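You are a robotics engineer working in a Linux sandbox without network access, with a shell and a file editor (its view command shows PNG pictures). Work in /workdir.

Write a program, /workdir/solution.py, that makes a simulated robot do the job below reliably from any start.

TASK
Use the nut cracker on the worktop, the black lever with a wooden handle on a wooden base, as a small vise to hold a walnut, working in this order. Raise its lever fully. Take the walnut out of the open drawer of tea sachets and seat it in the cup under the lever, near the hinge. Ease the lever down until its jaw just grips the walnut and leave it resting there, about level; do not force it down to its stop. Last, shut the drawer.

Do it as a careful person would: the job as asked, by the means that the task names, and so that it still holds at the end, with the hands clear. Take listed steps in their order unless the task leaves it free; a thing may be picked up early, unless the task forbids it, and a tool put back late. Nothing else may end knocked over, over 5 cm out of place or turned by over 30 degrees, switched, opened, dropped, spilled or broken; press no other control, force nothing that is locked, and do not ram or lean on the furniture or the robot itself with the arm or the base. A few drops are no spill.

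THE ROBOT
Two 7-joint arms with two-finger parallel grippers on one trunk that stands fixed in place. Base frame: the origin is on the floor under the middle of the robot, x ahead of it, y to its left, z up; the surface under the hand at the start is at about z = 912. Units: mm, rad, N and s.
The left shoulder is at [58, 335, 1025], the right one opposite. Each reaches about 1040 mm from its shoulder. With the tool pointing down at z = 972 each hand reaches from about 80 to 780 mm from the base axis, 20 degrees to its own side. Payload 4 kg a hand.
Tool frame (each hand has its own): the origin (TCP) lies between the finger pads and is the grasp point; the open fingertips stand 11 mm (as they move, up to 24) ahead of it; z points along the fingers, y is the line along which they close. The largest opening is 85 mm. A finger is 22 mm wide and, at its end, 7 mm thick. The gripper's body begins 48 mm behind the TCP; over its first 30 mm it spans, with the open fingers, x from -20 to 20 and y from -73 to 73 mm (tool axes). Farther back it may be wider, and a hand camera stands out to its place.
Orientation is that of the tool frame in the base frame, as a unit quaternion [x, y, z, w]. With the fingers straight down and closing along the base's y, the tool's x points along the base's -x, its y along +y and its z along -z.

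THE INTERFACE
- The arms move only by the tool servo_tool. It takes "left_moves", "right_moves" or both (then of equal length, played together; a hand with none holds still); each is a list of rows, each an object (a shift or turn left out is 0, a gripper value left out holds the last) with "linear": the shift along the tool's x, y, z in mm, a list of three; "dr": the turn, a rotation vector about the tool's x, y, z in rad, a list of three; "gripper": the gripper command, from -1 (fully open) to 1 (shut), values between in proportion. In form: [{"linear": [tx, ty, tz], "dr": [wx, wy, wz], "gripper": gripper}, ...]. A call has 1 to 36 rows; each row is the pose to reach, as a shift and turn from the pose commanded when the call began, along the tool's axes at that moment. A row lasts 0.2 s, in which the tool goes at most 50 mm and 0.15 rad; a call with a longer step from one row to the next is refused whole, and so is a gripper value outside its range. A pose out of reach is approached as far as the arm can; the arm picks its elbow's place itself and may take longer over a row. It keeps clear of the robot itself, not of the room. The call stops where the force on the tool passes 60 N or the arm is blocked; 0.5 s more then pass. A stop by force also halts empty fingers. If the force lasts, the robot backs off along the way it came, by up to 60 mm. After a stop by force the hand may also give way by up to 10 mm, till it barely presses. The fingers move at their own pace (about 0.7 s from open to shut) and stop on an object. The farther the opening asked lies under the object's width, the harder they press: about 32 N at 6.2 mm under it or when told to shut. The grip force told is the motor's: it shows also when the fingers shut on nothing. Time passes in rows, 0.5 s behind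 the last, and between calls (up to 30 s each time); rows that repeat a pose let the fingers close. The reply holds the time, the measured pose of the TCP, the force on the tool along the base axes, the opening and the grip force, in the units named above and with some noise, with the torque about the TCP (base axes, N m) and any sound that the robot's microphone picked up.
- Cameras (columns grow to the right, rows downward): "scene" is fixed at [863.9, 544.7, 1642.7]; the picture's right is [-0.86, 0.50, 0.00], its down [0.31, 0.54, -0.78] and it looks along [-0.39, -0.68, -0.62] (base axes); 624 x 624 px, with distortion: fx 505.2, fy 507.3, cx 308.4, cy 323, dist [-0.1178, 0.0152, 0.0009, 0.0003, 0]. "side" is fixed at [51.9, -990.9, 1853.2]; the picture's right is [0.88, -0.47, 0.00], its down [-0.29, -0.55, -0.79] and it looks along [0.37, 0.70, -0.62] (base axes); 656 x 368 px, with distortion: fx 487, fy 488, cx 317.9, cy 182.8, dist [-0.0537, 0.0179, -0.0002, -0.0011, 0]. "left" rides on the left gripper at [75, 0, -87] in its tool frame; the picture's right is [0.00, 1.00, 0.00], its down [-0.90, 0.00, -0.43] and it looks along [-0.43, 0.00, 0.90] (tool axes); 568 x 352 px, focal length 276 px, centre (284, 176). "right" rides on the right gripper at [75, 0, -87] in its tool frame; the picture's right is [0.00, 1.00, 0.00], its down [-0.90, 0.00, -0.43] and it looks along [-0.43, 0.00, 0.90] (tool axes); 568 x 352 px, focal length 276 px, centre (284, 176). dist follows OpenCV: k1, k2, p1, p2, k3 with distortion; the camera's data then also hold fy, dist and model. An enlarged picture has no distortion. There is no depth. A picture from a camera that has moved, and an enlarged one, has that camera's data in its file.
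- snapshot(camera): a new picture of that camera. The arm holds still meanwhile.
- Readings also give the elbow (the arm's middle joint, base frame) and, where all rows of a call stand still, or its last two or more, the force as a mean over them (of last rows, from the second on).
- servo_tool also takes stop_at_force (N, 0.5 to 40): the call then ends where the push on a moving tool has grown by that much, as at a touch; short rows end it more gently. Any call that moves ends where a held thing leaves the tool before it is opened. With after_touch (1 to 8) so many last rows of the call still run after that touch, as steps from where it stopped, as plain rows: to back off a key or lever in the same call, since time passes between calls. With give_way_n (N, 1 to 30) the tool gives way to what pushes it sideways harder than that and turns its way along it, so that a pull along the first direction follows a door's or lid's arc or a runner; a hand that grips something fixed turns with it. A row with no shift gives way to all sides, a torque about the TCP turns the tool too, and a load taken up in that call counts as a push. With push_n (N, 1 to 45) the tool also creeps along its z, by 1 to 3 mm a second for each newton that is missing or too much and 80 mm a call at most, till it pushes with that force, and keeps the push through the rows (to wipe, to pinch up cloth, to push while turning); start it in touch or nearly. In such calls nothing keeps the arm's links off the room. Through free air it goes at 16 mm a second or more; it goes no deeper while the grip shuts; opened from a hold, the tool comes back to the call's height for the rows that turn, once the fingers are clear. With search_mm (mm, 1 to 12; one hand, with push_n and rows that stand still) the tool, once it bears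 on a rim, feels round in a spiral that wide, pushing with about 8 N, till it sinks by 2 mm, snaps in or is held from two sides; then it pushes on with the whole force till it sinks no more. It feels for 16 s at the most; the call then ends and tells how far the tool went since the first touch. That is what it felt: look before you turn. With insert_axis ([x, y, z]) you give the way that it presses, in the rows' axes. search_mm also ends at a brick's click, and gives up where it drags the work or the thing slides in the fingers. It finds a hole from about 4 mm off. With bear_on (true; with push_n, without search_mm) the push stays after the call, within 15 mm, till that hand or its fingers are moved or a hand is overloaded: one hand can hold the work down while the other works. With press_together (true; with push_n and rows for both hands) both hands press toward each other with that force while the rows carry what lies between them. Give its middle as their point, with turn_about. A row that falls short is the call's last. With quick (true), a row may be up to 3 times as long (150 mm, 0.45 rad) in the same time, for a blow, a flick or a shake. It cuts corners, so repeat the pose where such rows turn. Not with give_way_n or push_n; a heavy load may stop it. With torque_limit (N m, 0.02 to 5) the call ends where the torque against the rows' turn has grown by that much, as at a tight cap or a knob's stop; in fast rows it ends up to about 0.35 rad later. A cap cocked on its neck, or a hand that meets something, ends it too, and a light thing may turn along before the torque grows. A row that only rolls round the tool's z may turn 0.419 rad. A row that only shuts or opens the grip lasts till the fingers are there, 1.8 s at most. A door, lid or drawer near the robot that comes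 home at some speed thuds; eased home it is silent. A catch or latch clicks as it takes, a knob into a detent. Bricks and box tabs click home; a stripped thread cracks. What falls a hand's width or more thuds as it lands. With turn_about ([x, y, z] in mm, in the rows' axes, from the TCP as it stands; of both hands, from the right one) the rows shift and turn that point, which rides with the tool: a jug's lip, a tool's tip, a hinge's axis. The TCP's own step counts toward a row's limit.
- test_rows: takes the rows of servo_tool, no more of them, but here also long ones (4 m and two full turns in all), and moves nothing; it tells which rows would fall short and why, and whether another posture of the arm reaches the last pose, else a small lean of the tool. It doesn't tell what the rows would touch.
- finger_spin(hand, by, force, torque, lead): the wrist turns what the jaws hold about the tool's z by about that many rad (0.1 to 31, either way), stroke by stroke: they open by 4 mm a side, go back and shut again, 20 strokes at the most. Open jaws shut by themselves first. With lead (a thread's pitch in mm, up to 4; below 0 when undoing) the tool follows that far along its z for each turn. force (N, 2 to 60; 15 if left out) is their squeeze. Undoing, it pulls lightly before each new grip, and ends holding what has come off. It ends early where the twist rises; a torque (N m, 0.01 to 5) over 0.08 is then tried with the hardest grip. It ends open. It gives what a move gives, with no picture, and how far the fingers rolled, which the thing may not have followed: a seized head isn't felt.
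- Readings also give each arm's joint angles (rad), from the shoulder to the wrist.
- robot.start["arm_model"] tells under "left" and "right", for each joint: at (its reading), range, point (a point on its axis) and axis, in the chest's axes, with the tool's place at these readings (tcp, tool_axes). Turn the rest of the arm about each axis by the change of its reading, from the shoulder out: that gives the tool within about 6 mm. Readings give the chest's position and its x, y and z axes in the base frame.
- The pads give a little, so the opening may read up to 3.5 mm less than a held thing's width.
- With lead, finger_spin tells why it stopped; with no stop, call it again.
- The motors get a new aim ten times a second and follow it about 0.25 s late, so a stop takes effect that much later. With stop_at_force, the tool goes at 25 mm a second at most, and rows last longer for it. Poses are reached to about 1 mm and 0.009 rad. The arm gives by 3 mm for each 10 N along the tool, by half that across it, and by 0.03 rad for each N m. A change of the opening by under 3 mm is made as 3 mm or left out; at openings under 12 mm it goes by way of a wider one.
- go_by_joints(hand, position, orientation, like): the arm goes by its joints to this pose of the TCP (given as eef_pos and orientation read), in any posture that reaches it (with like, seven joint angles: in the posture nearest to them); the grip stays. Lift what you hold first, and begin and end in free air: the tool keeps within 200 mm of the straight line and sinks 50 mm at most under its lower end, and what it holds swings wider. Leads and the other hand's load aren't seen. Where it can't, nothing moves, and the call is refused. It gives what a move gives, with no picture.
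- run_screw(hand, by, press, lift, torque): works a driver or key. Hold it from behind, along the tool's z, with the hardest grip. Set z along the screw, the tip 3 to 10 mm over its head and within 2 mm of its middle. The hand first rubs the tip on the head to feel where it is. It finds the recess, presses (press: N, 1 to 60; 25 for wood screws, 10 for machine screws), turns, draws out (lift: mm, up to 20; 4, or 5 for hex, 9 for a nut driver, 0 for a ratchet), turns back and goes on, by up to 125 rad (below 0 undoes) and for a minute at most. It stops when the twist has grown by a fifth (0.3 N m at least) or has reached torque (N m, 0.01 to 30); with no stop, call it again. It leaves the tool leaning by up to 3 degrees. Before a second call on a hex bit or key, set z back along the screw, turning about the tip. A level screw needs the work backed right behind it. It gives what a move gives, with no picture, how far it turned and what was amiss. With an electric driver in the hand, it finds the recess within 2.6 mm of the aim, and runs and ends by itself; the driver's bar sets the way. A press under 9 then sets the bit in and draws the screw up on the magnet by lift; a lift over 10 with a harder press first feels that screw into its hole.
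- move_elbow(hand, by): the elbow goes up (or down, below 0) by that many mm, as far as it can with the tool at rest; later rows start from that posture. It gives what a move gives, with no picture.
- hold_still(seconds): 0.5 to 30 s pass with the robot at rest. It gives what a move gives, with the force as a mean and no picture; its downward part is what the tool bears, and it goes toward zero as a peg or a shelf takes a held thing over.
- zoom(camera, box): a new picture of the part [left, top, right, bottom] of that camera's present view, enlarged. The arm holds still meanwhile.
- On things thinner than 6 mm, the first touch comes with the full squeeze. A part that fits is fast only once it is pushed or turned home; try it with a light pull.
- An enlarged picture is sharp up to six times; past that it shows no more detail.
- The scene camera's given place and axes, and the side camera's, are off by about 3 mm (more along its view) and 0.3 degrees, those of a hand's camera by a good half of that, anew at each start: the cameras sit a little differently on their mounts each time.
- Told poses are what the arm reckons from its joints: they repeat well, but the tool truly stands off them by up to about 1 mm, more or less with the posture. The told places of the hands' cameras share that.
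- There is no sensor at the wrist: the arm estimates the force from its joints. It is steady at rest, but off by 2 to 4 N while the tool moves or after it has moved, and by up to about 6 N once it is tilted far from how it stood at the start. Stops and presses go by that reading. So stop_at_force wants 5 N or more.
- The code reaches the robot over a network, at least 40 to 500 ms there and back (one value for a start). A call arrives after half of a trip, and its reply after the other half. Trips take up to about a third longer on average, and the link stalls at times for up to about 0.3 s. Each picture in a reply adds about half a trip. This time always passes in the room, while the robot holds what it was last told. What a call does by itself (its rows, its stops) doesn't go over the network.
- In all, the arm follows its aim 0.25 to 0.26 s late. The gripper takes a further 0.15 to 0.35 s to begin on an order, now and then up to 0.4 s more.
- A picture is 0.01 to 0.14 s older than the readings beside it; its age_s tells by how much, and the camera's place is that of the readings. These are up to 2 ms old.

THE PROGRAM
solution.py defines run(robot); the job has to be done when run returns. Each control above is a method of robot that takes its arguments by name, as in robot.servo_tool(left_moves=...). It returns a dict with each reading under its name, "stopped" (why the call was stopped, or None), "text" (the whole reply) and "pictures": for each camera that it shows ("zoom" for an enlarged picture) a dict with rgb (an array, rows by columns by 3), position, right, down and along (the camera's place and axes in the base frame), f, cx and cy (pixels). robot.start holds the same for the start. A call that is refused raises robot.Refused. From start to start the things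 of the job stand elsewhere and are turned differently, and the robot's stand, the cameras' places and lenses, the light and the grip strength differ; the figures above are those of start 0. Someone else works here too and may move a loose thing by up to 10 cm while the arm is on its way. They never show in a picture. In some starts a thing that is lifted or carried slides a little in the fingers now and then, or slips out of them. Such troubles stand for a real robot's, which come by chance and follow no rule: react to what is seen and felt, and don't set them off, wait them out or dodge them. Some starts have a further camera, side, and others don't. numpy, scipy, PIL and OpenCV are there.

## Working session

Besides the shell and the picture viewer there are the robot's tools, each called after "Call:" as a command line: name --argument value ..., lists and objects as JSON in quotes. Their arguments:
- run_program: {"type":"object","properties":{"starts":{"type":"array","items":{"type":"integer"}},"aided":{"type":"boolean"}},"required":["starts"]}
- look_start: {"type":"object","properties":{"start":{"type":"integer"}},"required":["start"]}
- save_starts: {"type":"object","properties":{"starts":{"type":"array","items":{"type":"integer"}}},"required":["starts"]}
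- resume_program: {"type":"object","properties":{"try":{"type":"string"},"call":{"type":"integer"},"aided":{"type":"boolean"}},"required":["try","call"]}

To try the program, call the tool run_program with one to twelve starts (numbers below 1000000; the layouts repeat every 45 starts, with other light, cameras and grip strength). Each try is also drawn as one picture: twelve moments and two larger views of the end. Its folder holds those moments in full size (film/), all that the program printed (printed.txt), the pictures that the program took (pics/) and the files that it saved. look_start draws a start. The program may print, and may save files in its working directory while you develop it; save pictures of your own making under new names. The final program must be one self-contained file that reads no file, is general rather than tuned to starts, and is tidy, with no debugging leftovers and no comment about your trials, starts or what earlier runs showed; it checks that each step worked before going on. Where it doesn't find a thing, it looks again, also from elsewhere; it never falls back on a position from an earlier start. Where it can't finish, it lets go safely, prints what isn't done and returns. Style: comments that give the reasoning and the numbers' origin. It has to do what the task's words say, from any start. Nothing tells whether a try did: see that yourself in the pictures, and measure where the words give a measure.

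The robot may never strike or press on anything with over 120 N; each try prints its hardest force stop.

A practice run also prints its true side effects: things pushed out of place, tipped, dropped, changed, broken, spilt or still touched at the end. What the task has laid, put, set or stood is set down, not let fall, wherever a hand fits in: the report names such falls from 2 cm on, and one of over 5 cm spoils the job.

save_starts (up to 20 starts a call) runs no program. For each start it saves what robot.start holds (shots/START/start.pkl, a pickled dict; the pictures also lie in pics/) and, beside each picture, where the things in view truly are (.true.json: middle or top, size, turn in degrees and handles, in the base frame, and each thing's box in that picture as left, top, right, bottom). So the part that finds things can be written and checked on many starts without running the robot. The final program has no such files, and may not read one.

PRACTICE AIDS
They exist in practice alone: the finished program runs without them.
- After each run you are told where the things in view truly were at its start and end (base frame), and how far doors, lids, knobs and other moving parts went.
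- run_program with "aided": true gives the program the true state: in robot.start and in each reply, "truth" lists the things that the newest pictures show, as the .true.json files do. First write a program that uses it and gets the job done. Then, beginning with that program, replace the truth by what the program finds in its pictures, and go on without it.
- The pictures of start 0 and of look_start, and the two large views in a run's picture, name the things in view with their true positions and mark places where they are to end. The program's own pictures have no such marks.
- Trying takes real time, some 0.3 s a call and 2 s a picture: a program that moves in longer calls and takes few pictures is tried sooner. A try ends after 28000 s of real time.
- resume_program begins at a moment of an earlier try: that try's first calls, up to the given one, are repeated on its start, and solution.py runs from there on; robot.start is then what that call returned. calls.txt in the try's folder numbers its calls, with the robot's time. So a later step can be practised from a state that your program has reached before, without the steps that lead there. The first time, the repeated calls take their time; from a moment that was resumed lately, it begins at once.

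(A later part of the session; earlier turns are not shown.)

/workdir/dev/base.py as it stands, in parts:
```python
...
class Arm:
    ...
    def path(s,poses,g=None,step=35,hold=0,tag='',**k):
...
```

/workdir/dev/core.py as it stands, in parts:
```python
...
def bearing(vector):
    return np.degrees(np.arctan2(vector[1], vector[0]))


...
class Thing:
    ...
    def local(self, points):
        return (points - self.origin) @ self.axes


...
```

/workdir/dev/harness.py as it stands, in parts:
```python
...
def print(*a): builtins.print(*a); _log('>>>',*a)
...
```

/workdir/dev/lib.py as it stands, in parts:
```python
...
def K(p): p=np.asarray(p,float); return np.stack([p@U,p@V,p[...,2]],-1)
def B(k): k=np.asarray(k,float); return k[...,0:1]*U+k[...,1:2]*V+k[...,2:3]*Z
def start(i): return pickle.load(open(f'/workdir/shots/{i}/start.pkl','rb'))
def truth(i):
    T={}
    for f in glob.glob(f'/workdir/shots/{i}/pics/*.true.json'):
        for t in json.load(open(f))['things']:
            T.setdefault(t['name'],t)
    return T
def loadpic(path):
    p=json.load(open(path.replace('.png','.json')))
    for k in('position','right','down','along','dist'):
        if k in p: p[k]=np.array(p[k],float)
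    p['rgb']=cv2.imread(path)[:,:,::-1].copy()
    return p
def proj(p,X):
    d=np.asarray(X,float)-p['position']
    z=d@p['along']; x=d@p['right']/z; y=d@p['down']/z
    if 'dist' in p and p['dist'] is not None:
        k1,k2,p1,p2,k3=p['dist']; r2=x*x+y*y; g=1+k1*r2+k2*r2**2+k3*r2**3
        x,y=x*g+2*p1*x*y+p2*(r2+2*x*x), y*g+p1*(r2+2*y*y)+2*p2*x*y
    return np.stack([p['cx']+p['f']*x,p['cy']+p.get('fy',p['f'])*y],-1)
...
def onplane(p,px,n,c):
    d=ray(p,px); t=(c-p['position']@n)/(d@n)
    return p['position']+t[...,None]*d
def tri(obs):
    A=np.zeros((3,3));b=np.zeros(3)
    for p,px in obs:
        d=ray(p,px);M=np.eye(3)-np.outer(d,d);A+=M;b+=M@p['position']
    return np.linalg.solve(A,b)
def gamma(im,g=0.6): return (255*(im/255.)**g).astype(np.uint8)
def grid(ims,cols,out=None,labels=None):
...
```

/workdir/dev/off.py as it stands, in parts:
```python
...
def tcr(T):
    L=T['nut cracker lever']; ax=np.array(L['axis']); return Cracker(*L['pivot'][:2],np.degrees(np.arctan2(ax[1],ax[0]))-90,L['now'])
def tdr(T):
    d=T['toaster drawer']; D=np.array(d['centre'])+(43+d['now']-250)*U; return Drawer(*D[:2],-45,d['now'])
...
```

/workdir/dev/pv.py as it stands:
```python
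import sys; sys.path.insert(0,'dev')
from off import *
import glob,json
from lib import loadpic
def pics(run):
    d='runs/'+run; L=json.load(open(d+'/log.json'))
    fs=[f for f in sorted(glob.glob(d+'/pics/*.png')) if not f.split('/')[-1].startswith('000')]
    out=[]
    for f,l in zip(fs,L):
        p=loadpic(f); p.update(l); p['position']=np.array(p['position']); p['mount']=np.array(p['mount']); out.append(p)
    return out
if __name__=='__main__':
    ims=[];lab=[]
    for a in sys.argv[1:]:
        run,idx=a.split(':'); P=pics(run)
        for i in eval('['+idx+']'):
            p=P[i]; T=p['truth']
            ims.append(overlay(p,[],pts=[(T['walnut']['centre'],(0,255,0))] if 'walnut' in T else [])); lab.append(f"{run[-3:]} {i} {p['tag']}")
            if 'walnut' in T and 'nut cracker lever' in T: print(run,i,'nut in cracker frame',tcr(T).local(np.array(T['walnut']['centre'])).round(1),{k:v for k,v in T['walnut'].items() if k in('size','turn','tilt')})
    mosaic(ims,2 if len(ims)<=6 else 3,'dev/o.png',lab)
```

View /workdir/runs/013_start107/film.png

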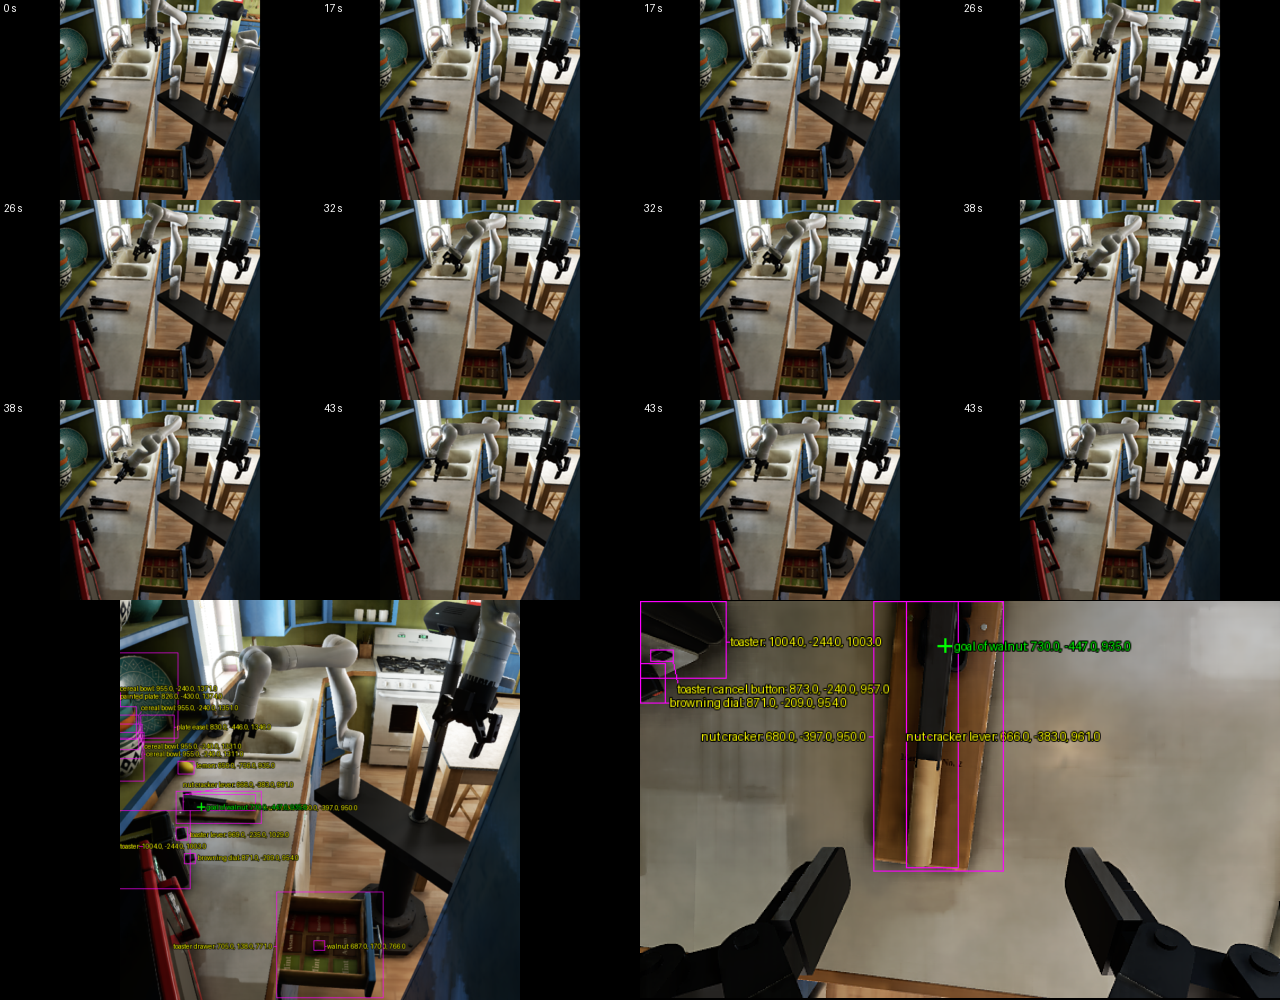

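```bash
cd /workdir; ls runs/013_start107/film runs/013_start107/pics; cat dev/lib.py; cat dev/kin.py; sed -n 1,60p dev/off.py
```

```text
runs/013_start107/film:
00_0s.png
01_17s.png
02_17s.png
03_26s.png
04_26s.png
05_32s.png
06_32s.png
07_38s.png
08_38s.png
09_43s.png
10_43s.png
11_43s.png

runs/013_start107/pics:
000_left.json
000_left.png
000_right.json
000_right.png
000_scene.json
000_scene.png
000_side.json
000_side.png
010_right.json
010_right.png
import pickle,json,glob,numpy as np,cv2,os
U=np.array([1,-1,0])/2**.5; V=np.array([1,1,0])/2**.5; Z=np.array([0,0,1.])
def K(p): p=np.asarray(p,float); return np.stack([p@U,p@V,p[...,2]],-1)
def B(k): k=np.asarray(k,float); return k[...,0:1]*U+k[...,1:2]*V+k[...,2:3]*Z
def start(i): return pickle.load(open(f'/workdir/shots/{i}/start.pkl','rb'))
def truth(i):
    T={}
    for f in glob.glob(f'/workdir/shots/{i}/pics/*.true.json'):
        for t in json.load(open(f))['things']:
            T.setdefault(t['name'],t)
    return T
def loadpic(path):
    p=json.load(open(path.replace('.png','.json')))
    for k in('position','right','down','along','dist'):
        if k in p: p[k]=np.array(p[k],float)
    p['rgb']=cv2.imread(path)[:,:,::-1].copy()
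    return p
def proj(p,X):
    d=np.asarray(X,float)-p['position']
    z=d@p['along']; x=d@p['right']/z; y=d@p['down']/z
    if 'dist' in p and p['dist'] is not None:
        k1,k2,p1,p2,k3=p['dist']; r2=x*x+y*y; g=1+k1*r2+k2*r2**2+k3*r2**3
        x,y=x*g+2*p1*x*y+p2*(r2+2*x*x), y*g+p1*(r2+2*y*y)+2*p2*x*y
    return np.stack([p['cx']+p['f']*x,p['cy']+p.get('fy',p['f'])*y],-1)
def ray(p,px):
    px=np.asarray(px,float)
    x=(px[...,0]-p['cx'])/p['f']; y=(px[...,1]-p['cy'])/p.get('fy',p['f'])
    if 'dist' in p and p['dist'] is not None:
        k1,k2,p1,p2,k3=p['dist']; x0,y0=x,y
        for _ in range(15):
            r2=x*x+y*y; g=1+k1*r2+k2*r2**2+k3*r2**3
            x,y=(x0-2*p1*x*y-p2*(r2+2*x*x))/g,(y0-p1*(r2+2*y*y)-2*p2*x*y)/g
    d=p['along']+x[...,None]*p['right']+y[...,None]*p['down']
    return d/np.linalg.norm(d,axis=-1,keepdims=True)
def onplane(p,px,n,c):
    d=ray(p,px); t=(c-p['position']@n)/(d@n)
    return p['position']+t[...,None]*d
def tri(obs):
    A=np.zeros((3,3));b=np.zeros(3)
    for p,px in obs:
        d=ray(p,px);M=np.eye(3)-np.outer(d,d);A+=M;b+=M@p['position']
    return np.linalg.solve(A,b)
def gamma(im,g=0.6): return (255*(im/255.)**g).astype(np.uint8)
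def grid(ims,cols,out=None,labels=None):
    H=max(i.shape[0] for i in ims);W=max(i.shape[1] for i in ims)
    rows=(len(ims)+cols-1)//cols
    M=np.zeros((rows*H,cols*W,3),np.uint8)
    for k,im in enumerate(ims):
        im=np.ascontiguousarray(im)
        if labels: cv2.putText(im,str(labels[k]),(4,14),0,0.5,(255,255,0),1)
        M[k//cols*H:k//cols*H+im.shape[0],k%cols*W:k%cols*W+im.shape[1]]=im
    if out: cv2.imwrite(out,M[:,:,::-1])
    return M
def ortho(p,o,ex,ey,xr,yr,s=2,tick=20,g=0.6):
    xs=np.arange(xr[0],xr[1],1/s); ys=np.arange(yr[1],yr[0],-1/s)
    X=o+xs[None,:,None]*ex+ys[:,None,None]*ey
    m=proj(p,X).astype(np.float32)
    m[((X-p['position'])@p['along'])<1]=-10
    im=gamma(cv2.remap(p['rgb'],m[...,0]-0.5,m[...,1]-0.5,cv2.INTER_CUBIC),g)
    if tick:
        ov=im.copy()
        for x in range(int(np.ceil(xr[0]/tick))*tick,int(xr[1]),tick):
            c=int((x-xr[0])*s); cv2.line(ov,(c,0),(c,im.shape[0]),(0,255,255),1); cv2.putText(im,str(x),(c+1,10),0,0.35,(255,0,0),1);cv2.putText(ov,str(x),(c+1,10),0,0.35,(255,0,0),1)
        for y in range(int(np.ceil(yr[0]/tick))*tick,int(yr[1]),tick):
            r=int((yr[1]-y)*s); cv2.line(ov,(0,r),(im.shape[1],r),(0,255,255),1); cv2.putText(im,str(y),(1,r-1),0,0.35,(255,0,0),1);cv2.putText(ov,str(y),(1,r-1),0,0.35,(255,0,0),1)
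        im=cv2.addWeighted(im,0.7,ov,0.3,0)
    return im
def runpics(d):
    L=json.load(open(glob.glob(d+'/**/log.json',recursive=True)[0]))
    fs=[f for f in sorted(glob.glob(d+'/pics/*.png')) if not os.path.basename(f).startswith('000')]
    assert len(fs)==len(L),(len(fs),len(L))
    out={}
    for f,l in zip(fs,L):
        p=loadpic(f); p.update(l); p['position']=np.array(p['position']); p['file']=f
        t=l['tag']
        while t in out: t+="'"
        out[t]=p
    return out
from lib import *
from scipy.spatial.transform import Rotation as Rot
S=start(0); CH=np.array([0,0,1024.8])
def fk(h,q,all=False):
    m=S['arm_model'][h]; R=np.eye(3); t=np.zeros(3); P=[];A=[]
    for i in range(7):
        p=np.array(m['point'][i]); a=np.array(m['axis'][i]); a=a/np.linalg.norm(a)
        P.append(R@p+t+CH);A.append(R@a)
        Ri=Rot.from_rotvec(a*(q[i]-m['at'][i])).as_matrix()
        t=t+R@(p-Ri@p); R=R@Ri
    x=R@np.array(m['tcp'])+t+CH; O=R@np.array(m['tool_axes']).T
    return (x,O,np.array(P),np.array(A)) if all else (x,O)
def ik(h,p,R,q,it=60,pull=0.3):
    q=np.array(q,float)
    for _ in range(it):
        x,O,P,A=fk(h,q,True)
        e=np.r_[(p-x)/300,Rot.from_matrix(R@O.T).as_rotvec()]
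        J=np.r_[np.cross(A,x-P).T/300,A.T]
        Ji=J.T@np.linalg.inv(J@J.T+1e-4*np.eye(6))
        g=np.zeros(7); g[:3]=np.cross(A[:3],P[3]-P[:3])[:,2]/400
        dq=Ji@e+pull*(np.eye(7)-Ji@J)@g*(_<it-8)
        q+=dq*min(1,0.3/max(1e-9,abs(dq).max()))
    return q,np.linalg.norm(e)*300
import sys,time; sys.path.insert(0,'dev')
from lib import runpics,K,U,V,start,truth,grid as mosaic,gamma
from core import *
import core as C
RUNS=['007_start17']+['008_start%d'%i for i in (86,55,73,69,65,50)]
def mkview(p):
    fing=(); e=0
    if p.get('pose'):
        R=np.array(p['pose'][1]); fing=[f@R.T+p['pose'][0] for f in finger_solids(p['width'])]; e=R@p['mount']
    return View(p,fing,e)
def calrun(r):
    P=runpics('runs/'+r); p=P['look']
    f,q=fit(View(p),Pads(np.array(p['pose'][0]),np.array(p['pose'][1])),(1,1,1),(5,2.5,1.2))
    for p in P.values(): p['mount']=f.state
    return P
def tcr(T):
    L=T['nut cracker lever']; ax=np.array(L['axis']); return Cracker(*L['pivot'][:2],np.degrees(np.arctan2(ax[1],ax[0]))-90,L['now'])
def tdr(T):
    d=T['toaster drawer']; D=np.array(d['centre'])+(43+d['now']-250)*U; return Drawer(*D[:2],-45,d['now'])
def overlay(p,things,s=1,g=0.7,pts=()):
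    v=mkview(p); im=cv2.resize(gamma(p['rgb'],g),None,fx=s,fy=s,interpolation=cv2.INTER_CUBIC)
    for th in things:
        for sol,q in th.solids():
            if q is None: continue
            px=(v.pixels(th.point(sol))+0.5)*s-0.5
            h=cv2.convexHull((px*16).clip(-1e6,1e6).astype(np.int32)); cv2.polylines(im,[h],True,(0,255,255),1,cv2.LINE_AA,4)
    for q,c in pts: cv2.circle(im,tuple((((v.pixels(np.array(q,float))+0.5)*s-0.5)*16).astype(int)),32,c,-1,cv2.LINE_AA,4)
    return np.ascontiguousarray(im)
if __name__=='__main__':
    rng=np.random.default_rng(int(sys.argv[3]) if len(sys.argv)>3 else 0); big=float(sys.argv[2])
    PP=[calrun(r) for r in RUNS]
    for t in sys.argv[1].split(','):
        out=[]
        for P in PP:
            if t not in P: continue
            p=P[t]; v=mkview(p); dr=t in('drawer','dview','shut'); T=(tdr if dr else tcr)(p['truth'])
            joints=range(0,340,20) if t in('dview','shut') else T.joint+np.array([-20,20]) if dr else range(-6,81,7) if t.startswith('side') else None
            g=type(T)(*(T.state+rng.uniform(-1,1,size=4)*[big,big,big/7,0 if joints is None else 5])); t0=time.time()
            f=locate(v,g,joints); t0=time.time()-t0
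            if f is None: out.append('   none               '); continue
            e=f.state-T.state; e[:2]=K(np.r_[e[:2],0])[:2]
            out.append('%4.1f %4.1f %4.1f %4.1f %.2f'%(*e,fit(v,f,(.01,)*4,(1.2,))[1].mean()))
        print('%-8s'%t,'|'.join(out),'%.1fs'%t0,flush=True)
```

View /workdir/start0/pics/000_side.png

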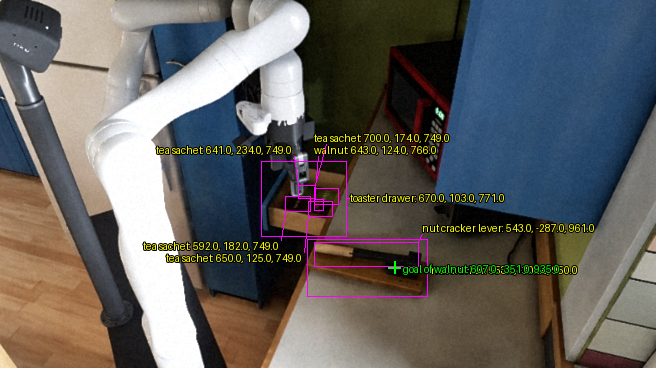

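```bash
cd /workdir; cat > dev/t7.py <<'E'
import sys; sys.path.insert(0,'dev')
from lib import *
ims=[]
for f in ['runs/013_start107/film/11_43s.png','runs/013_start107/pics/000_scene.png','runs/013_start107/pics/000_side.png','runs/013_start112/pics/000_scene.png']:
    im=cv2.imread(f)[:,:,::-1]; print(im.shape); ims.append(gamma(im,0.6))
grid(ims,2,'dev/o.png')
E
python3 dev/t7.py
```

```text
(400, 640, 3)
(624, 624, 3)
(368, 656, 3)
(624, 624, 3)
```

View /workdir/dev/o.png

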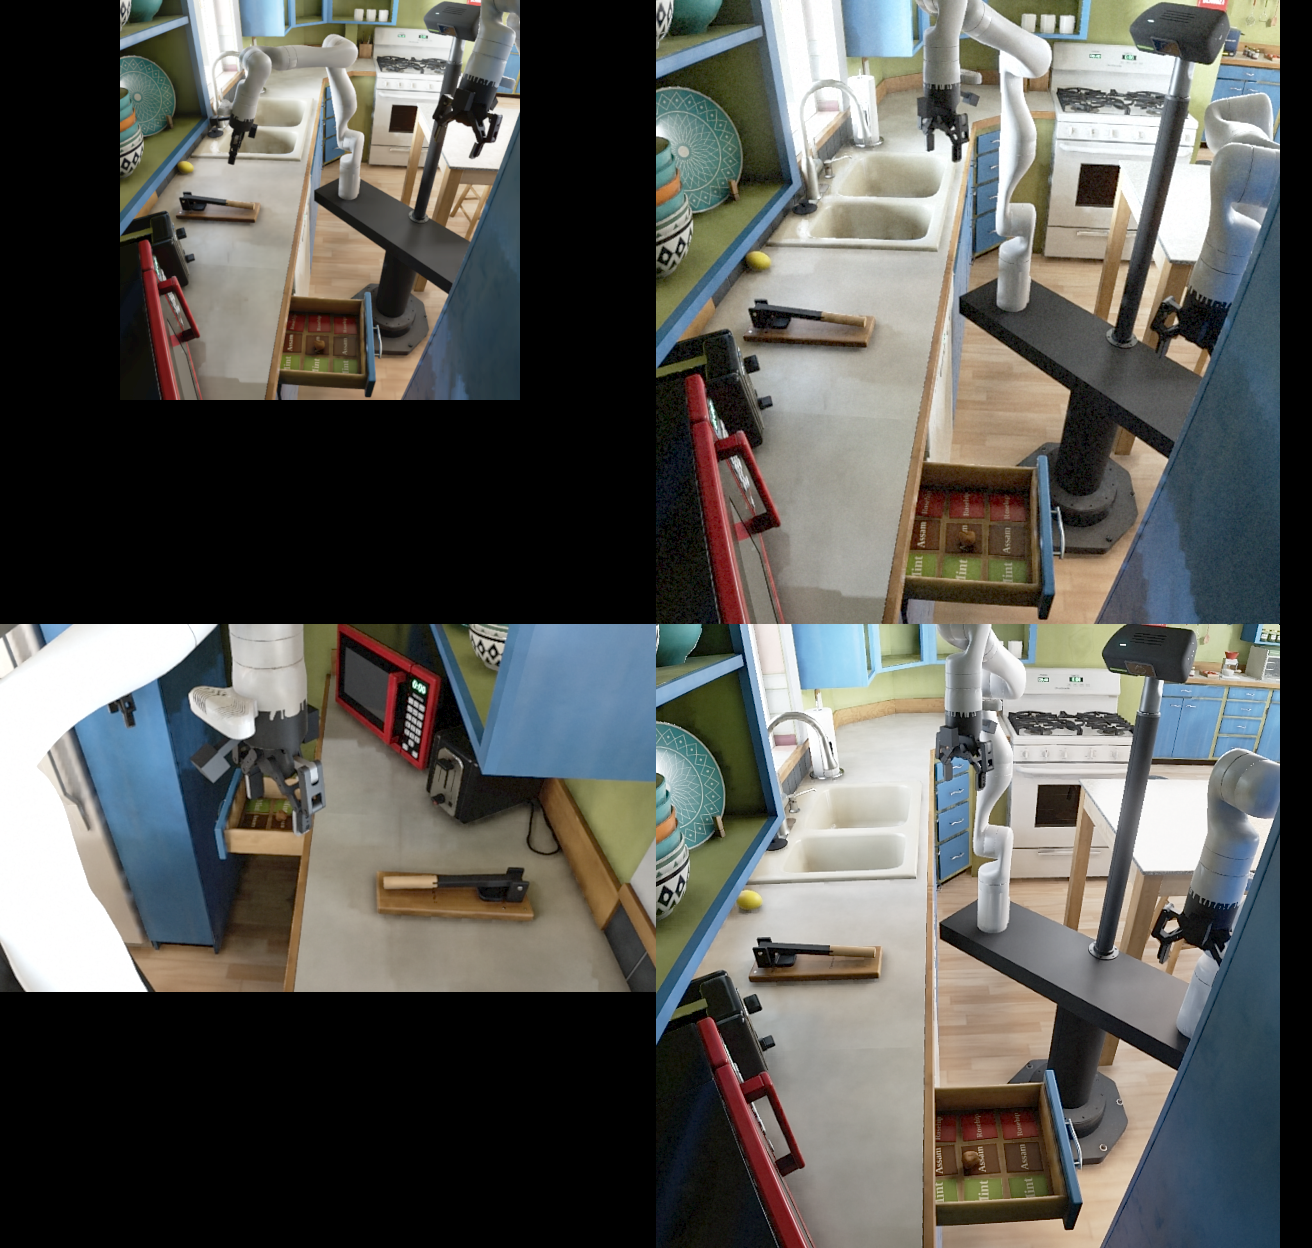

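```bash
cd /workdir; cat > dev/t7.py <<'E'
import sys; sys.path.insert(0,'dev')
from lib import *
a=loadpic('runs/013_start107/pics/000_scene.png'); b=loadpic('runs/013_start107/pics/000_side.png')
c=tri([(a,[146,203]),(b,[481,149])]); print(K(c), proj(a,c),proj(b,c))
print(K(onplane(a,[0,343],Z,c[2])), K(onplane(b,[655,156],Z,c[2])), K(onplane(b,[418,5],Z,c[2])), K(onplane(b,[506,0],V,c@V)))
# drawer origin and cracker positions over all layouts
from off import tcr,tdr
R=[]
for i in range(45):
    T=truth(i)
    try:
        cr=tcr(T); d=tdr(T); R.append((i,*K(d.origin)[:2],*d.local(cr.origin)[:2],cr.state[2],*d.local(np.array(T['walnut']['centre']))[:2]))
    except KeyError as e: print(i,e)
np.set_printoptions(suppress=True,linewidth=150); print(np.array(R).round())
E
python3 dev/t7.py
```

```text
[ 741.27130808  171.33518663 1226.01053756] [143.83640954 201.85695273] [478.08863766 150.49525744]
[ 796.69983652  620.21865756 1226.01053756] [1015.50213985  176.90477206 1226.01053756] [ 710.9394053   832.55222039 1226.01053756] [ 730.84744211  171.33518663 1454.71601556]
[[   0.  444.  547.  279. -366.  -45.  -77.   -4.]
 [   1.  444.  596.  279. -258.  -45.  -74.   82.]
 [   2.  444.  596.  278. -288.  -45.  -83.   17.]
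 [   3.  444.  596.  348. -395.  -45.  -32.   37.]
 [   4.  493.  547.  246. -397.  -45.  -49.   73.]
 [   5.  444.  596.  352. -396.  -45.  -51.   88.]
 [   6.  444.  596.  278. -269.  -45.  -13.   13.]
 [   7.  493.  547.  279. -276.  -45.  -73.  -14.]
 [   8.  444.  596.  279. -480.  -45.  -59.   10.]
 [   9.  444.  596.  408. -396.  -45.  -52.   12.]
 [  10.  444.  596.  238. -396.  -45.  -88.   68.]
 [  11.  444.  596.  278. -344.  -45.  -12.   -4.]
 [  12.  444.  596.  278. -339.  -45.  -86.   86.]
 [  13.  444.  596.  365. -395.  -45.  -60.   16.]
 [  14.  444.  596.  329. -396.  -45.  -32.   37.]
 [  15.  444.  596.  278. -477.  -45.  -73.    5.]
 [  16.  444.  596.  384. -396.  -45.  -79.   -2.]
 [  17.  444.  596.  432. -396.  -45.  -78.   10.]
 [  18.  444.  596.  357. -396.  -45.  -64.   66.]
 [  19.  444.  596.  278. -303.  -45.  -49.   -9.]
 [  20.  444.  596.  248. -396.  -45.   -9.   79.]
 [  21.  493.  547.  278. -330.  -45.  -75.  -13.]
 [  22.  444.  596.  391. -396.  -45.  -53.   10.]
 [  23.  444.  596.  278. -307.  -45.  -80.   91.]
 [  24.  493.  547.  372. -397.  -45.  -92.   -8.]
 [  25.  444.  596.  309. -396.  -45.   -8.    4.]
 [  26.  444.  596.  338. -397.  -45.  -92.   71.]
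 [  27.  444.  596.  278. -301.  -45.  -52.   -6.]
 [  28.  444.  596.  278. -255.  -45.  -57.   14.]
 [  29.  493.  547.  278. -322.  -45.  -87.   64.]
 [  30.  444.  596.  278. -448.  -45.  -89.   13.]
 [  31.  444.  596.  278. -342.  -45.  -32.   77.]
 [  32.  444.  596.  278. -301.  -45.  -94.   16.]
 [  33.  444.  596.  376. -396.  -45.  -75.   81.]
 [  34.  444.  596.  278. -443.  -45.  -10.   55.]
 [  35.  493.  547.  279. -286.  -45.  -85.   57.]
 [  36.  444.  596.  278. -447.  -45.  -32.   37.]
 [  37.  493.  547.  334. -397.  -45.  -49.   88.]
 [  38.  444.  596.  278. -454.  -45.  -55.   59.]
 [  39.  444.  547.  278. -427.  -45.  -92.   16.]
 [  40.  444.  547.  278. -338.  -45.  -33.   37.]
 [  41.  444.  596.  278. -482.  -45.  -10.   79.]
 [  42.  493.  547.  279. -278.  -45.  -32.   37.]
 [  43.  444.  596.  278. -315.  -45.  -90.   66.]
 [  44.  444.  596.  354. -396.  -45.  -81.   81.]]
```

```bash
cd /workdir; cat > dev/t7.py <<'E'
import sys; sys.path.insert(0,'dev')
from lib import *
def draw(p,u,v,z):
    im=cv2.resize(gamma(p['rgb'],.6),None,fx=2,fy=2,interpolation=cv2.INTER_CUBIC)
    for a,b in (([u,v,z],[u,v+900,z]),([u,v,z],[u+330,v,z]),([u,v,z],[u,v,z+400])):
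        P=proj(p,B(np.linspace(a,b,30)))*2
        for q in P:
            if np.abs(q).max()<3000: cv2.circle(im,tuple(q.astype(int)),2,(255,0,0),-1)
    return im
u,v,z=map(float,sys.argv[1:4])
ims=[]
for r in('107','112'):
    ims.append(draw(loadpic(f'runs/013_start{r}/pics/000_scene.png'),u,v,z)[:730,:500])
ims.append(draw(loadpic('runs/013_start107/pics/000_side.png'),u,v,z)[:730,800:1300])
grid(ims,3,'dev/o.png')
E
python3 dev/t7.py 745 171 1222
```

```text
(no output)
```

View /workdir/dev/o.png

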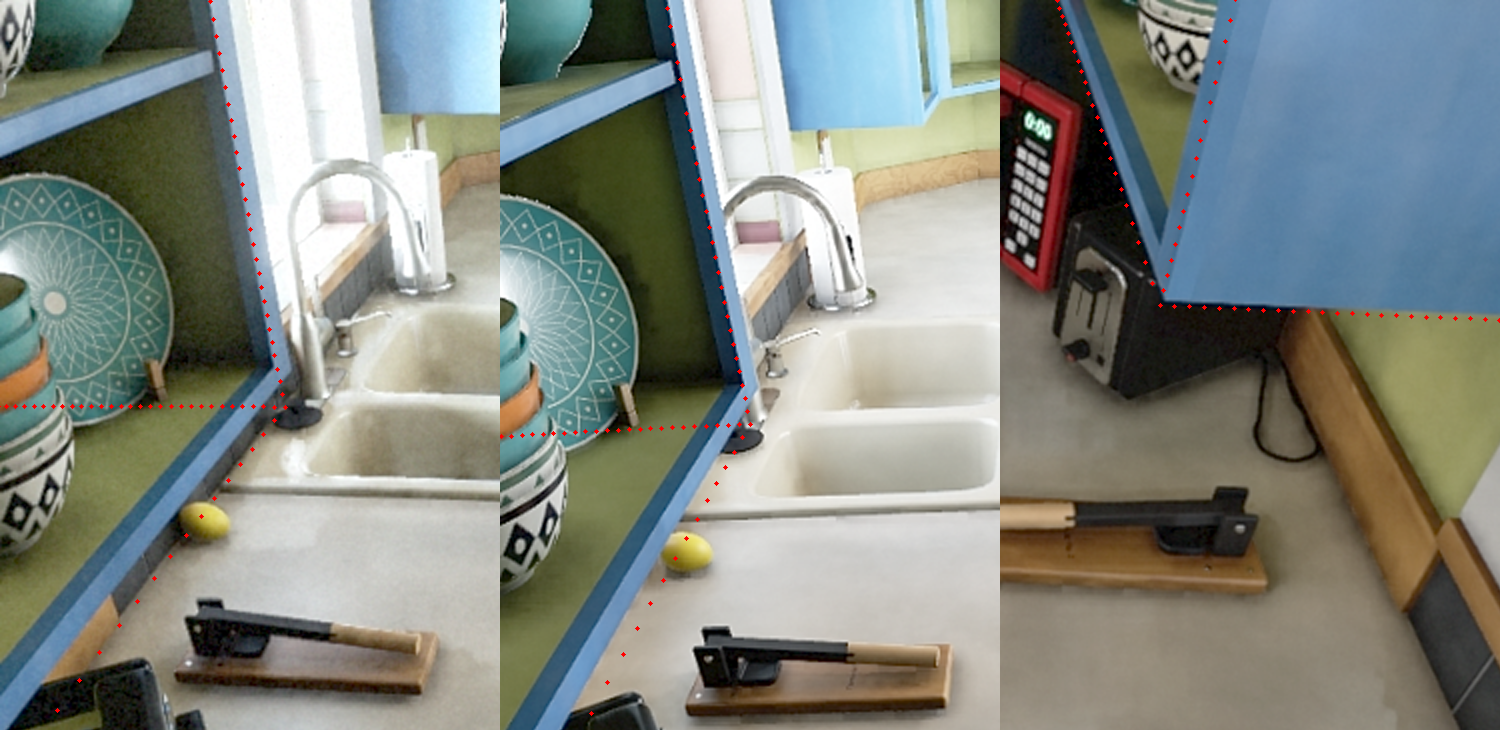

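```bash
cd /workdir; python3 - <<'E'
import sys; sys.path.insert(0,'dev')
from lib import *
a=loadpic('runs/013_start107/pics/000_scene.png'); b=loadpic('runs/013_start107/pics/000_side.png'); c2=loadpic('runs/013_start112/pics/000_scene.png')
c=tri([(a,[145,190]),(b,[483.5,149]),(c2,[127,198])]); print(K(c), proj(a,c),proj(b,c),proj(c2,c))
print(K(onplane(a,[0,352],Z,c[2])),K(onplane(c2,[17,365],Z,c[2])), K(onplane(b,[655,156],Z,c[2])), K(onplane(b,[429,0],Z,c[2])))
E
```

```text
[ 742.26364319  151.05516253 1243.04784717] [145.14485729 190.00739809] [483.6588486 148.9051026] [127.03764865 198.07078755]
[ 768.36739459  656.20144024 1243.04784717] [ 761.25749228  644.54136109 1243.04784717] [ 996.39761514  151.62253422 1243.04784717] [ 736.12683631  822.52120802 1243.04784717]
```

```bash
cd /workdir; python3 dev/pv.py 013_start104:9,10,12 013_start105:12 013_start116:9,12; grep -n "set_in_cup\|carry\|check_hold\|nut " runs/013_start104/out.txt | cut -c1-170 | sed -n 8,60p; python3 - <<'E'
import sys; sys.path.insert(0,'dev')
from lib import *
print(start(0)['arm_model']['right']['range'])
from off import tdr
seen={}
for i in range(45):
    T=truth(i); d=tdr(T)
    for n,t in T.items():
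        if 'centre' in t and n not in('walnut','tea sachet') and 'button' not in n and 'cracker' not in n:
            seen.setdefault(n,[]).append(np.r_[d.local(np.array(t['centre'])),t.get('size',[0,0,0]),t.get('turn',0)])
np.set_printoptions(suppress=True,linewidth=150)
for n,v in seen.items(): v=np.array(v); print(n,len(v),v.min(0).round(),v.max(0).round()[:3])
E
```

```text
013_start104 9 nut in cracker frame [-209.2  109.7   52. ] {'size': [36.0, 31.0, 31.0], 'tilt': 22}
013_start104 10 nut in cracker frame [-125.2    0.2   67. ] {'size': [36.0, 31.0, 31.0], 'tilt': 22}
013_start104 12 nut in cracker frame [-36.8  -6.8  40. ] {'size': [36.0, 31.0, 31.0], 'tilt': 63}
013_start105 12 nut in cracker frame [-42.4  -2.5  39. ] {'size': [36.0, 31.0, 31.0], 'tilt': 0}
013_start116 9 nut in cracker frame [-217.   111.9   53. ] {'size': [36.0, 31.0, 31.0], 'tilt': 0}
013_start116 12 nut in cracker frame [-43.8   0.3  39. ] {'size': [36.0, 31.0, 31.0], 'tilt': 0}
56:    nut 413 634 768 sure0.98 err 0.6 0.7 2.5
57:se seat_walnut.pick_walnut t107 p[381 611 824] F[0 1 1] w50.0 q[1.1 1.2 0.5 0.8 0.3 0.8 -1.3]  
59:    nut 413 633 767 sure0.95 err 0.9 0.6 2.3
60:se seat_walnut.pick_walnut t110 p[406 629 782] F[1 1 2] w50.0 q[1.0 1.3 0.5 0.7 0.3 0.8 -1.3]  
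61:se seat_walnut.pick_walnut t111 p[406 629 783] F[1 1 3] w32.4 q[1.0 1.3 0.5 0.7 0.3 0.8 -1.3]  
62:se bring_walnut.carry t116 p[556 562 972] F[-1 1 1] w32.4 q[0.8 1.0 0.5 0.8 0.3 0.9 -1.1]  
63:se bring_walnut.carry t119 p[558 310 982] F[0 2 1] w32.4 q[1.1 0.7 0.8 1.6 0.4 0.8 -1.5]  
64:  pic9 zoom bring_walnut.check_hold
65:    nut 567 312 967 sure0.61 err 1.4 2.0 2.8
66:se bring_walnut.carry t121 p[642 201 997] F[-0 3 2] w32.4 q[1.1 0.5 0.9 1.8 0.5 0.6 -1.4]  
67:  pic10 snapshot seat_walnut.set_in_cup
68:    nut cracker 776 201 h-44.3 j79.9 sup0.87 err 0.4 -0.1 h0.2 j-0.1 (true 80.0)
69:se set_in_cup.carry t124 p[722 202 988] F[-1 2 1] w32.4 q[0.8 0.6 0.8 1.7 0.4 0.5 -1.3]  
70:se set_in_cup.carry t124 p[721 201 981] F[-0 3 2] w32.4 q[0.8 0.6 0.8 1.8 0.4 0.5 -1.3]  
71:se set_in_cup.carry t128 p[721 200 971] F[-1 2 3] w32.4 q[0.8 0.6 0.8 1.8 0.4 0.5 -1.3] stopped in row 14 (right hand): the force on the tool changed by as much as was
72:se set_in_cup.carry t129 p[721 200 971] F[-1 2 2] w32.4 q[0.8 0.6 0.8 1.8 0.4 0.5 -1.3]  
73:se seat_walnut.set_in_cup t130 p[721 200 971] F[-1 2 2] w35.9 q[0.8 0.6 0.8 1.8 0.4 0.5 -1.3]  
74:se seat_walnut.set_in_cup t132 p[721 200 971] F[-1 2 2] w46.4 q[0.8 0.6 0.8 1.8 0.4 0.5 -1.3]  
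75:se seat_walnut.set_in_cup t134 p[678 200 1038] F[1 1 -0] w46.4 q[0.9 0.5 0.9 1.7 0.5 0.7 -1.3]  
76:  pic11 snapshot set_in_cup.confirm_cracker
77:    nut cracker 777 201 h-44.9 j79.9 sup0.83 err 1.4 -0.2 h-0.4 j-0.1 (true 80.0)
78:  pic12 zoom set_in_cup.see_walnut
79:    nut 730 233 946 sure0.71 err -8.6 38.3 -6.5
80:>>> Could not seat the walnut in the cup at this attempt: the walnut lies beside the cup's middle.
85:se seat_walnut.find_walnut t142 p[599 233 1125] F[0 3 1] w85.3 q[0.6 0.3 0.0 1.6 1.0 1.2 -1.7]  
87:    nut cracker 776 201 h-44.8 j79.9 sup0.91 err 0.5 -0.1 h-0.2 j-0.1 (true 80.0)
89:    nut 739 196 953 sure0.72 err -0.0 1.2 0.7
90:se seat_walnut t144 p[539 102 1184] F[0 1 1] w59.9 q[0.7 -0.0 -0.1 1.8 0.9 1.4 -1.7]  
98:    nut cracker 776 202 h-44.2 j79.9 sup0.87 err 0.1 0.9 h0.3 j-0.1 (true 80.0)
106:    nut cracker 775 203 h-44.1 j28.3 sup0.91 err -0.3 1.0 h0.5 j-0.0 (true 28.3)
113:    nut cracker 775 202 h-44.3 j28.3 sup0.85 err -0.2 1.0 h0.3 j-0.0 (true 28.3)
129:    nut cracker 776 203 h-44.4 j-4.1 sup0.83 err -0.2 1.3 h0.2 j-0.4 (true -3.7)
151:>>> Done: the lever rests on the walnut at -4.1 degrees, and the drawer is shut.
[[-3.05433, 3.05433], [-2.19911, 2.19911], [-3.05433, 3.05433], [0.03491, 2.53073], [-3.05433, 3.05433], [-2.04204, 2.04204], [-3.05433, 3.05433]]
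toaster drawer 45 [ -43.   -0. -141.    0.    0.    0.    0.] [ -43.   -0. -141.]
lemon 5 [ 400. -585.   23.   52.   72.   52.    0.] [ 401. -528.   23.]
```

View /workdir/dev/o.png

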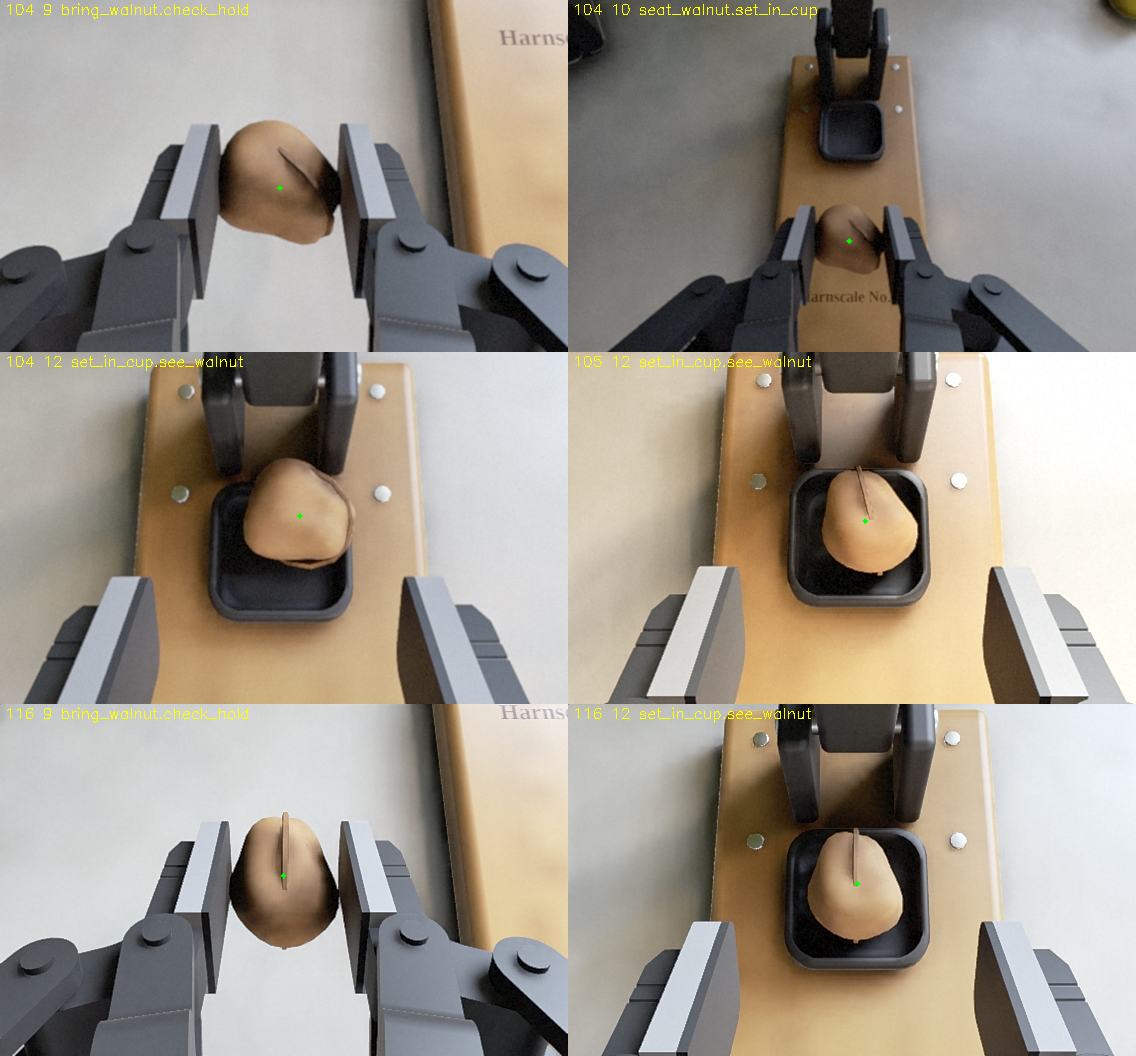

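```bash
cd /workdir; cat > dev/t8.py <<'E'
import sys; sys.path.insert(0,'dev')
from pv import *
print('initial tilts',{i:truth(i)['walnut'].get('tilt') for i in range(45) if truth(i)['walnut'].get('tilt')})
for d in sorted(sum([glob.glob('runs/'+a+'*') for a in sys.argv[1:]],[])):
    try: L=json.load(open(d+'/log.json'))
    except: continue
    s=''; last=None
    for l in L:
        T=l['truth']
        if 'walnut' in T and 'walnut' in l['seen']:
            w=T['walnut']; k=(w.get('tilt'),)
            if 'see_walnut' in l['tag'] and 'set_in_cup' in l['tag']: s+=f" |cup {tcr(T).local(np.array(w['centre'])).round()[:2]} t{w.get('tilt')}"; last=k
            elif 'check_hold' in l['tag']:
                R=np.array(l['pose'][1]); s+=f" |hand t{w.get('tilt')} w{l['width']} ax{(w['turn']-bearing(R[:,1])+90)%180-90:.0f}"; last=k
            elif k!=last: s+=f" t{w.get('tilt')}"; last=k
    print(d[5:],int(d.split('start')[1])%45,s,'lever',L[-1]['truth']['nut cracker lever']['now'])
E
python3 dev/t8.py 011 012 013
```

```text
initial tilts {3: 15, 14: 22, 31: 19, 36: 12, 40: 14, 42: 11}Traceback (most recent call last):
  File "/workdir/dev/t8.py", line 14, in <module>
    R=np.array(l['pose'][1]); s+=f" |hand t{w.get('tilt')} w{l['width']} ax{(w['turn']-bearing(R[:,1])+90)%180-90:.0f}"; last=k
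                                                                             ~^^^^^^^^
KeyError: 'turn'
```

```bash
cd /workdir; python3 - <<'E'
import json
L=json.load(open('runs/013_start104/log.json')); print(L[9]['truth']['walnut']); print(L[-1]['truth']['walnut'])
E
```

```text
{'name': 'walnut', 'centre': [619.0, -181.0, 964.0], 'size': [36.0, 31.0, 31.0], 'yaw': -177.0, 'tilt': 22, 'foot_top_z': [943.0, 985.0]}
{'name': 'walnut', 'centre': [659.0, -382.0, 950.0], 'size': [36.0, 31.0, 31.0], 'yaw': -162.0, 'tilt': 77, 'foot_top_z': [927.0, 974.0]}
```

```bash
cd /workdir; sed -i "s/w\['turn'\]/w['yaw']/" dev/t8.py; python3 dev/t8.py 011 012 013
```

```text
initial tilts {3: 15, 14: 22, 31: 19, 36: 12, 40: 14, 42: 11}
011_start100 10  t0 |hand t7 w32.1 ax26 t0 |cup [-45.   3.] t0 t1 lever -0.4
011_start101 11  t0 |hand t1 w33.3 ax38 t0 |cup [-47.  -0.] t0 t1 lever -0.4
011_start102 12  t0 lever 80.0
011_start103 13  t0 |hand t0 w33.2 ax-20 t37 |cup [-52.   3.] t37 lever 80.0
011_start92 2  t0 |hand t5 w33.3 ax50 t40 |cup [-37.   8.] t40 |hand t37 w32.6 ax43 t44 |cup [-45.   0.] t44 lever -0.6
011_start93 3  t15 |hand t15 w29.9 ax-87 t0 |cup [-45.   1.] t0 t41 t44 lever -0.6
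011_start94 4  t0 |hand t1 w29.1 ax-71 t0 |cup [-42.   1.] t0 t1 lever -0.4
011_start95 5  t0 lever 80.0
011_start96 6  t0 |hand t1 w34.7 ax12 t42 |cup [-36.   7.] t42 |hand t43 w34.7 ax9 t66 |cup [-37.  -5.] t66 |hand t67 w32.9 ax16 t78 |cup [-41.  -1.] t78 t77 lever -3.5
011_start97 7  t0 |hand t9 w32.3 ax-53 t0 |cup [-44.  -0.] t0 t38 t43 lever -0.1
011_start98 8  t0 |hand t0 w35.5 ax-4 |cup [-45.   2.] t0 lever -0.4
011_start99 9  t0 |hand t9 w32.4 ax22 t0 |cup [-45.   3.] t0 t35 t45 lever -0.5
012_start102 12  t0 |hand t7 w31.9 ax-26 t0 |cup [-44.  -3.] t0 lever -0.4
012_start103 13  t0 |hand t0 w33.2 ax-23 |cup [-42.  -1.] t0 t1 lever -0.4
012_start93 3  t15 |hand t16 w29.6 ax-82 t15 t0 |cup [-47.   1.] t0 t1 lever -0.3
012_start95 5  t0 |hand t0 w30.0 ax-65 |cup [-45.  -0.] t0 lever -0.4
012_start96 6  t0 |hand t0 w35.3 ax9 |cup [-46.  -0.] t0 lever -0.4
012_start98 8  t0 |hand t0 w34.7 ax-13 |cup [-45.  -0.] t0 lever -0.4
013_start104 14  t22 |hand t22 w32.4 ax-43 t63 |cup [-37.  -7.] t63 t77 lever -3.7
013_start105 15  t0 |hand t10 w28.8 ax-76 t0 |cup [-42.  -3.] t0 t1 lever -0.4
013_start106 16  t0 |hand t10 w35.6 ax7 t44 |cup [-52.   3.] t44 t45 lever -0.5
013_start107 17  t0 lever -6.0
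013_start108 18  t0 |hand t0 w32.4 ax-25 |cup [-47.  -1.] t0 lever -0.4
013_start109 19  t0 |hand t0 w33.1 ax-22 |cup [-43.   1.] t0 t1 lever -0.4
013_start111 21  t0 |hand t10 w34.6 ax16 t44 |cup [-52.  -2.] t44 t45 lever -0.5
013_start112 22  t0 lever -6.0
013_start113 23  t0 |hand t0 w30.8 ax89 |cup [-45.   0.] t0 t1 lever -0.4
013_start114 24  t0 |hand t12 w32.0 ax26 t0 |cup [-40.   2.] t0 t1 lever -0.4
013_start115 25  t0 |hand t0 w34.8 ax-15 |cup [-43.  -1.] t0 t1 lever -0.4
013_start116 26  t0 |hand t0 w30.8 ax89 |cup [-44.   0.] t0 lever -0.4
```

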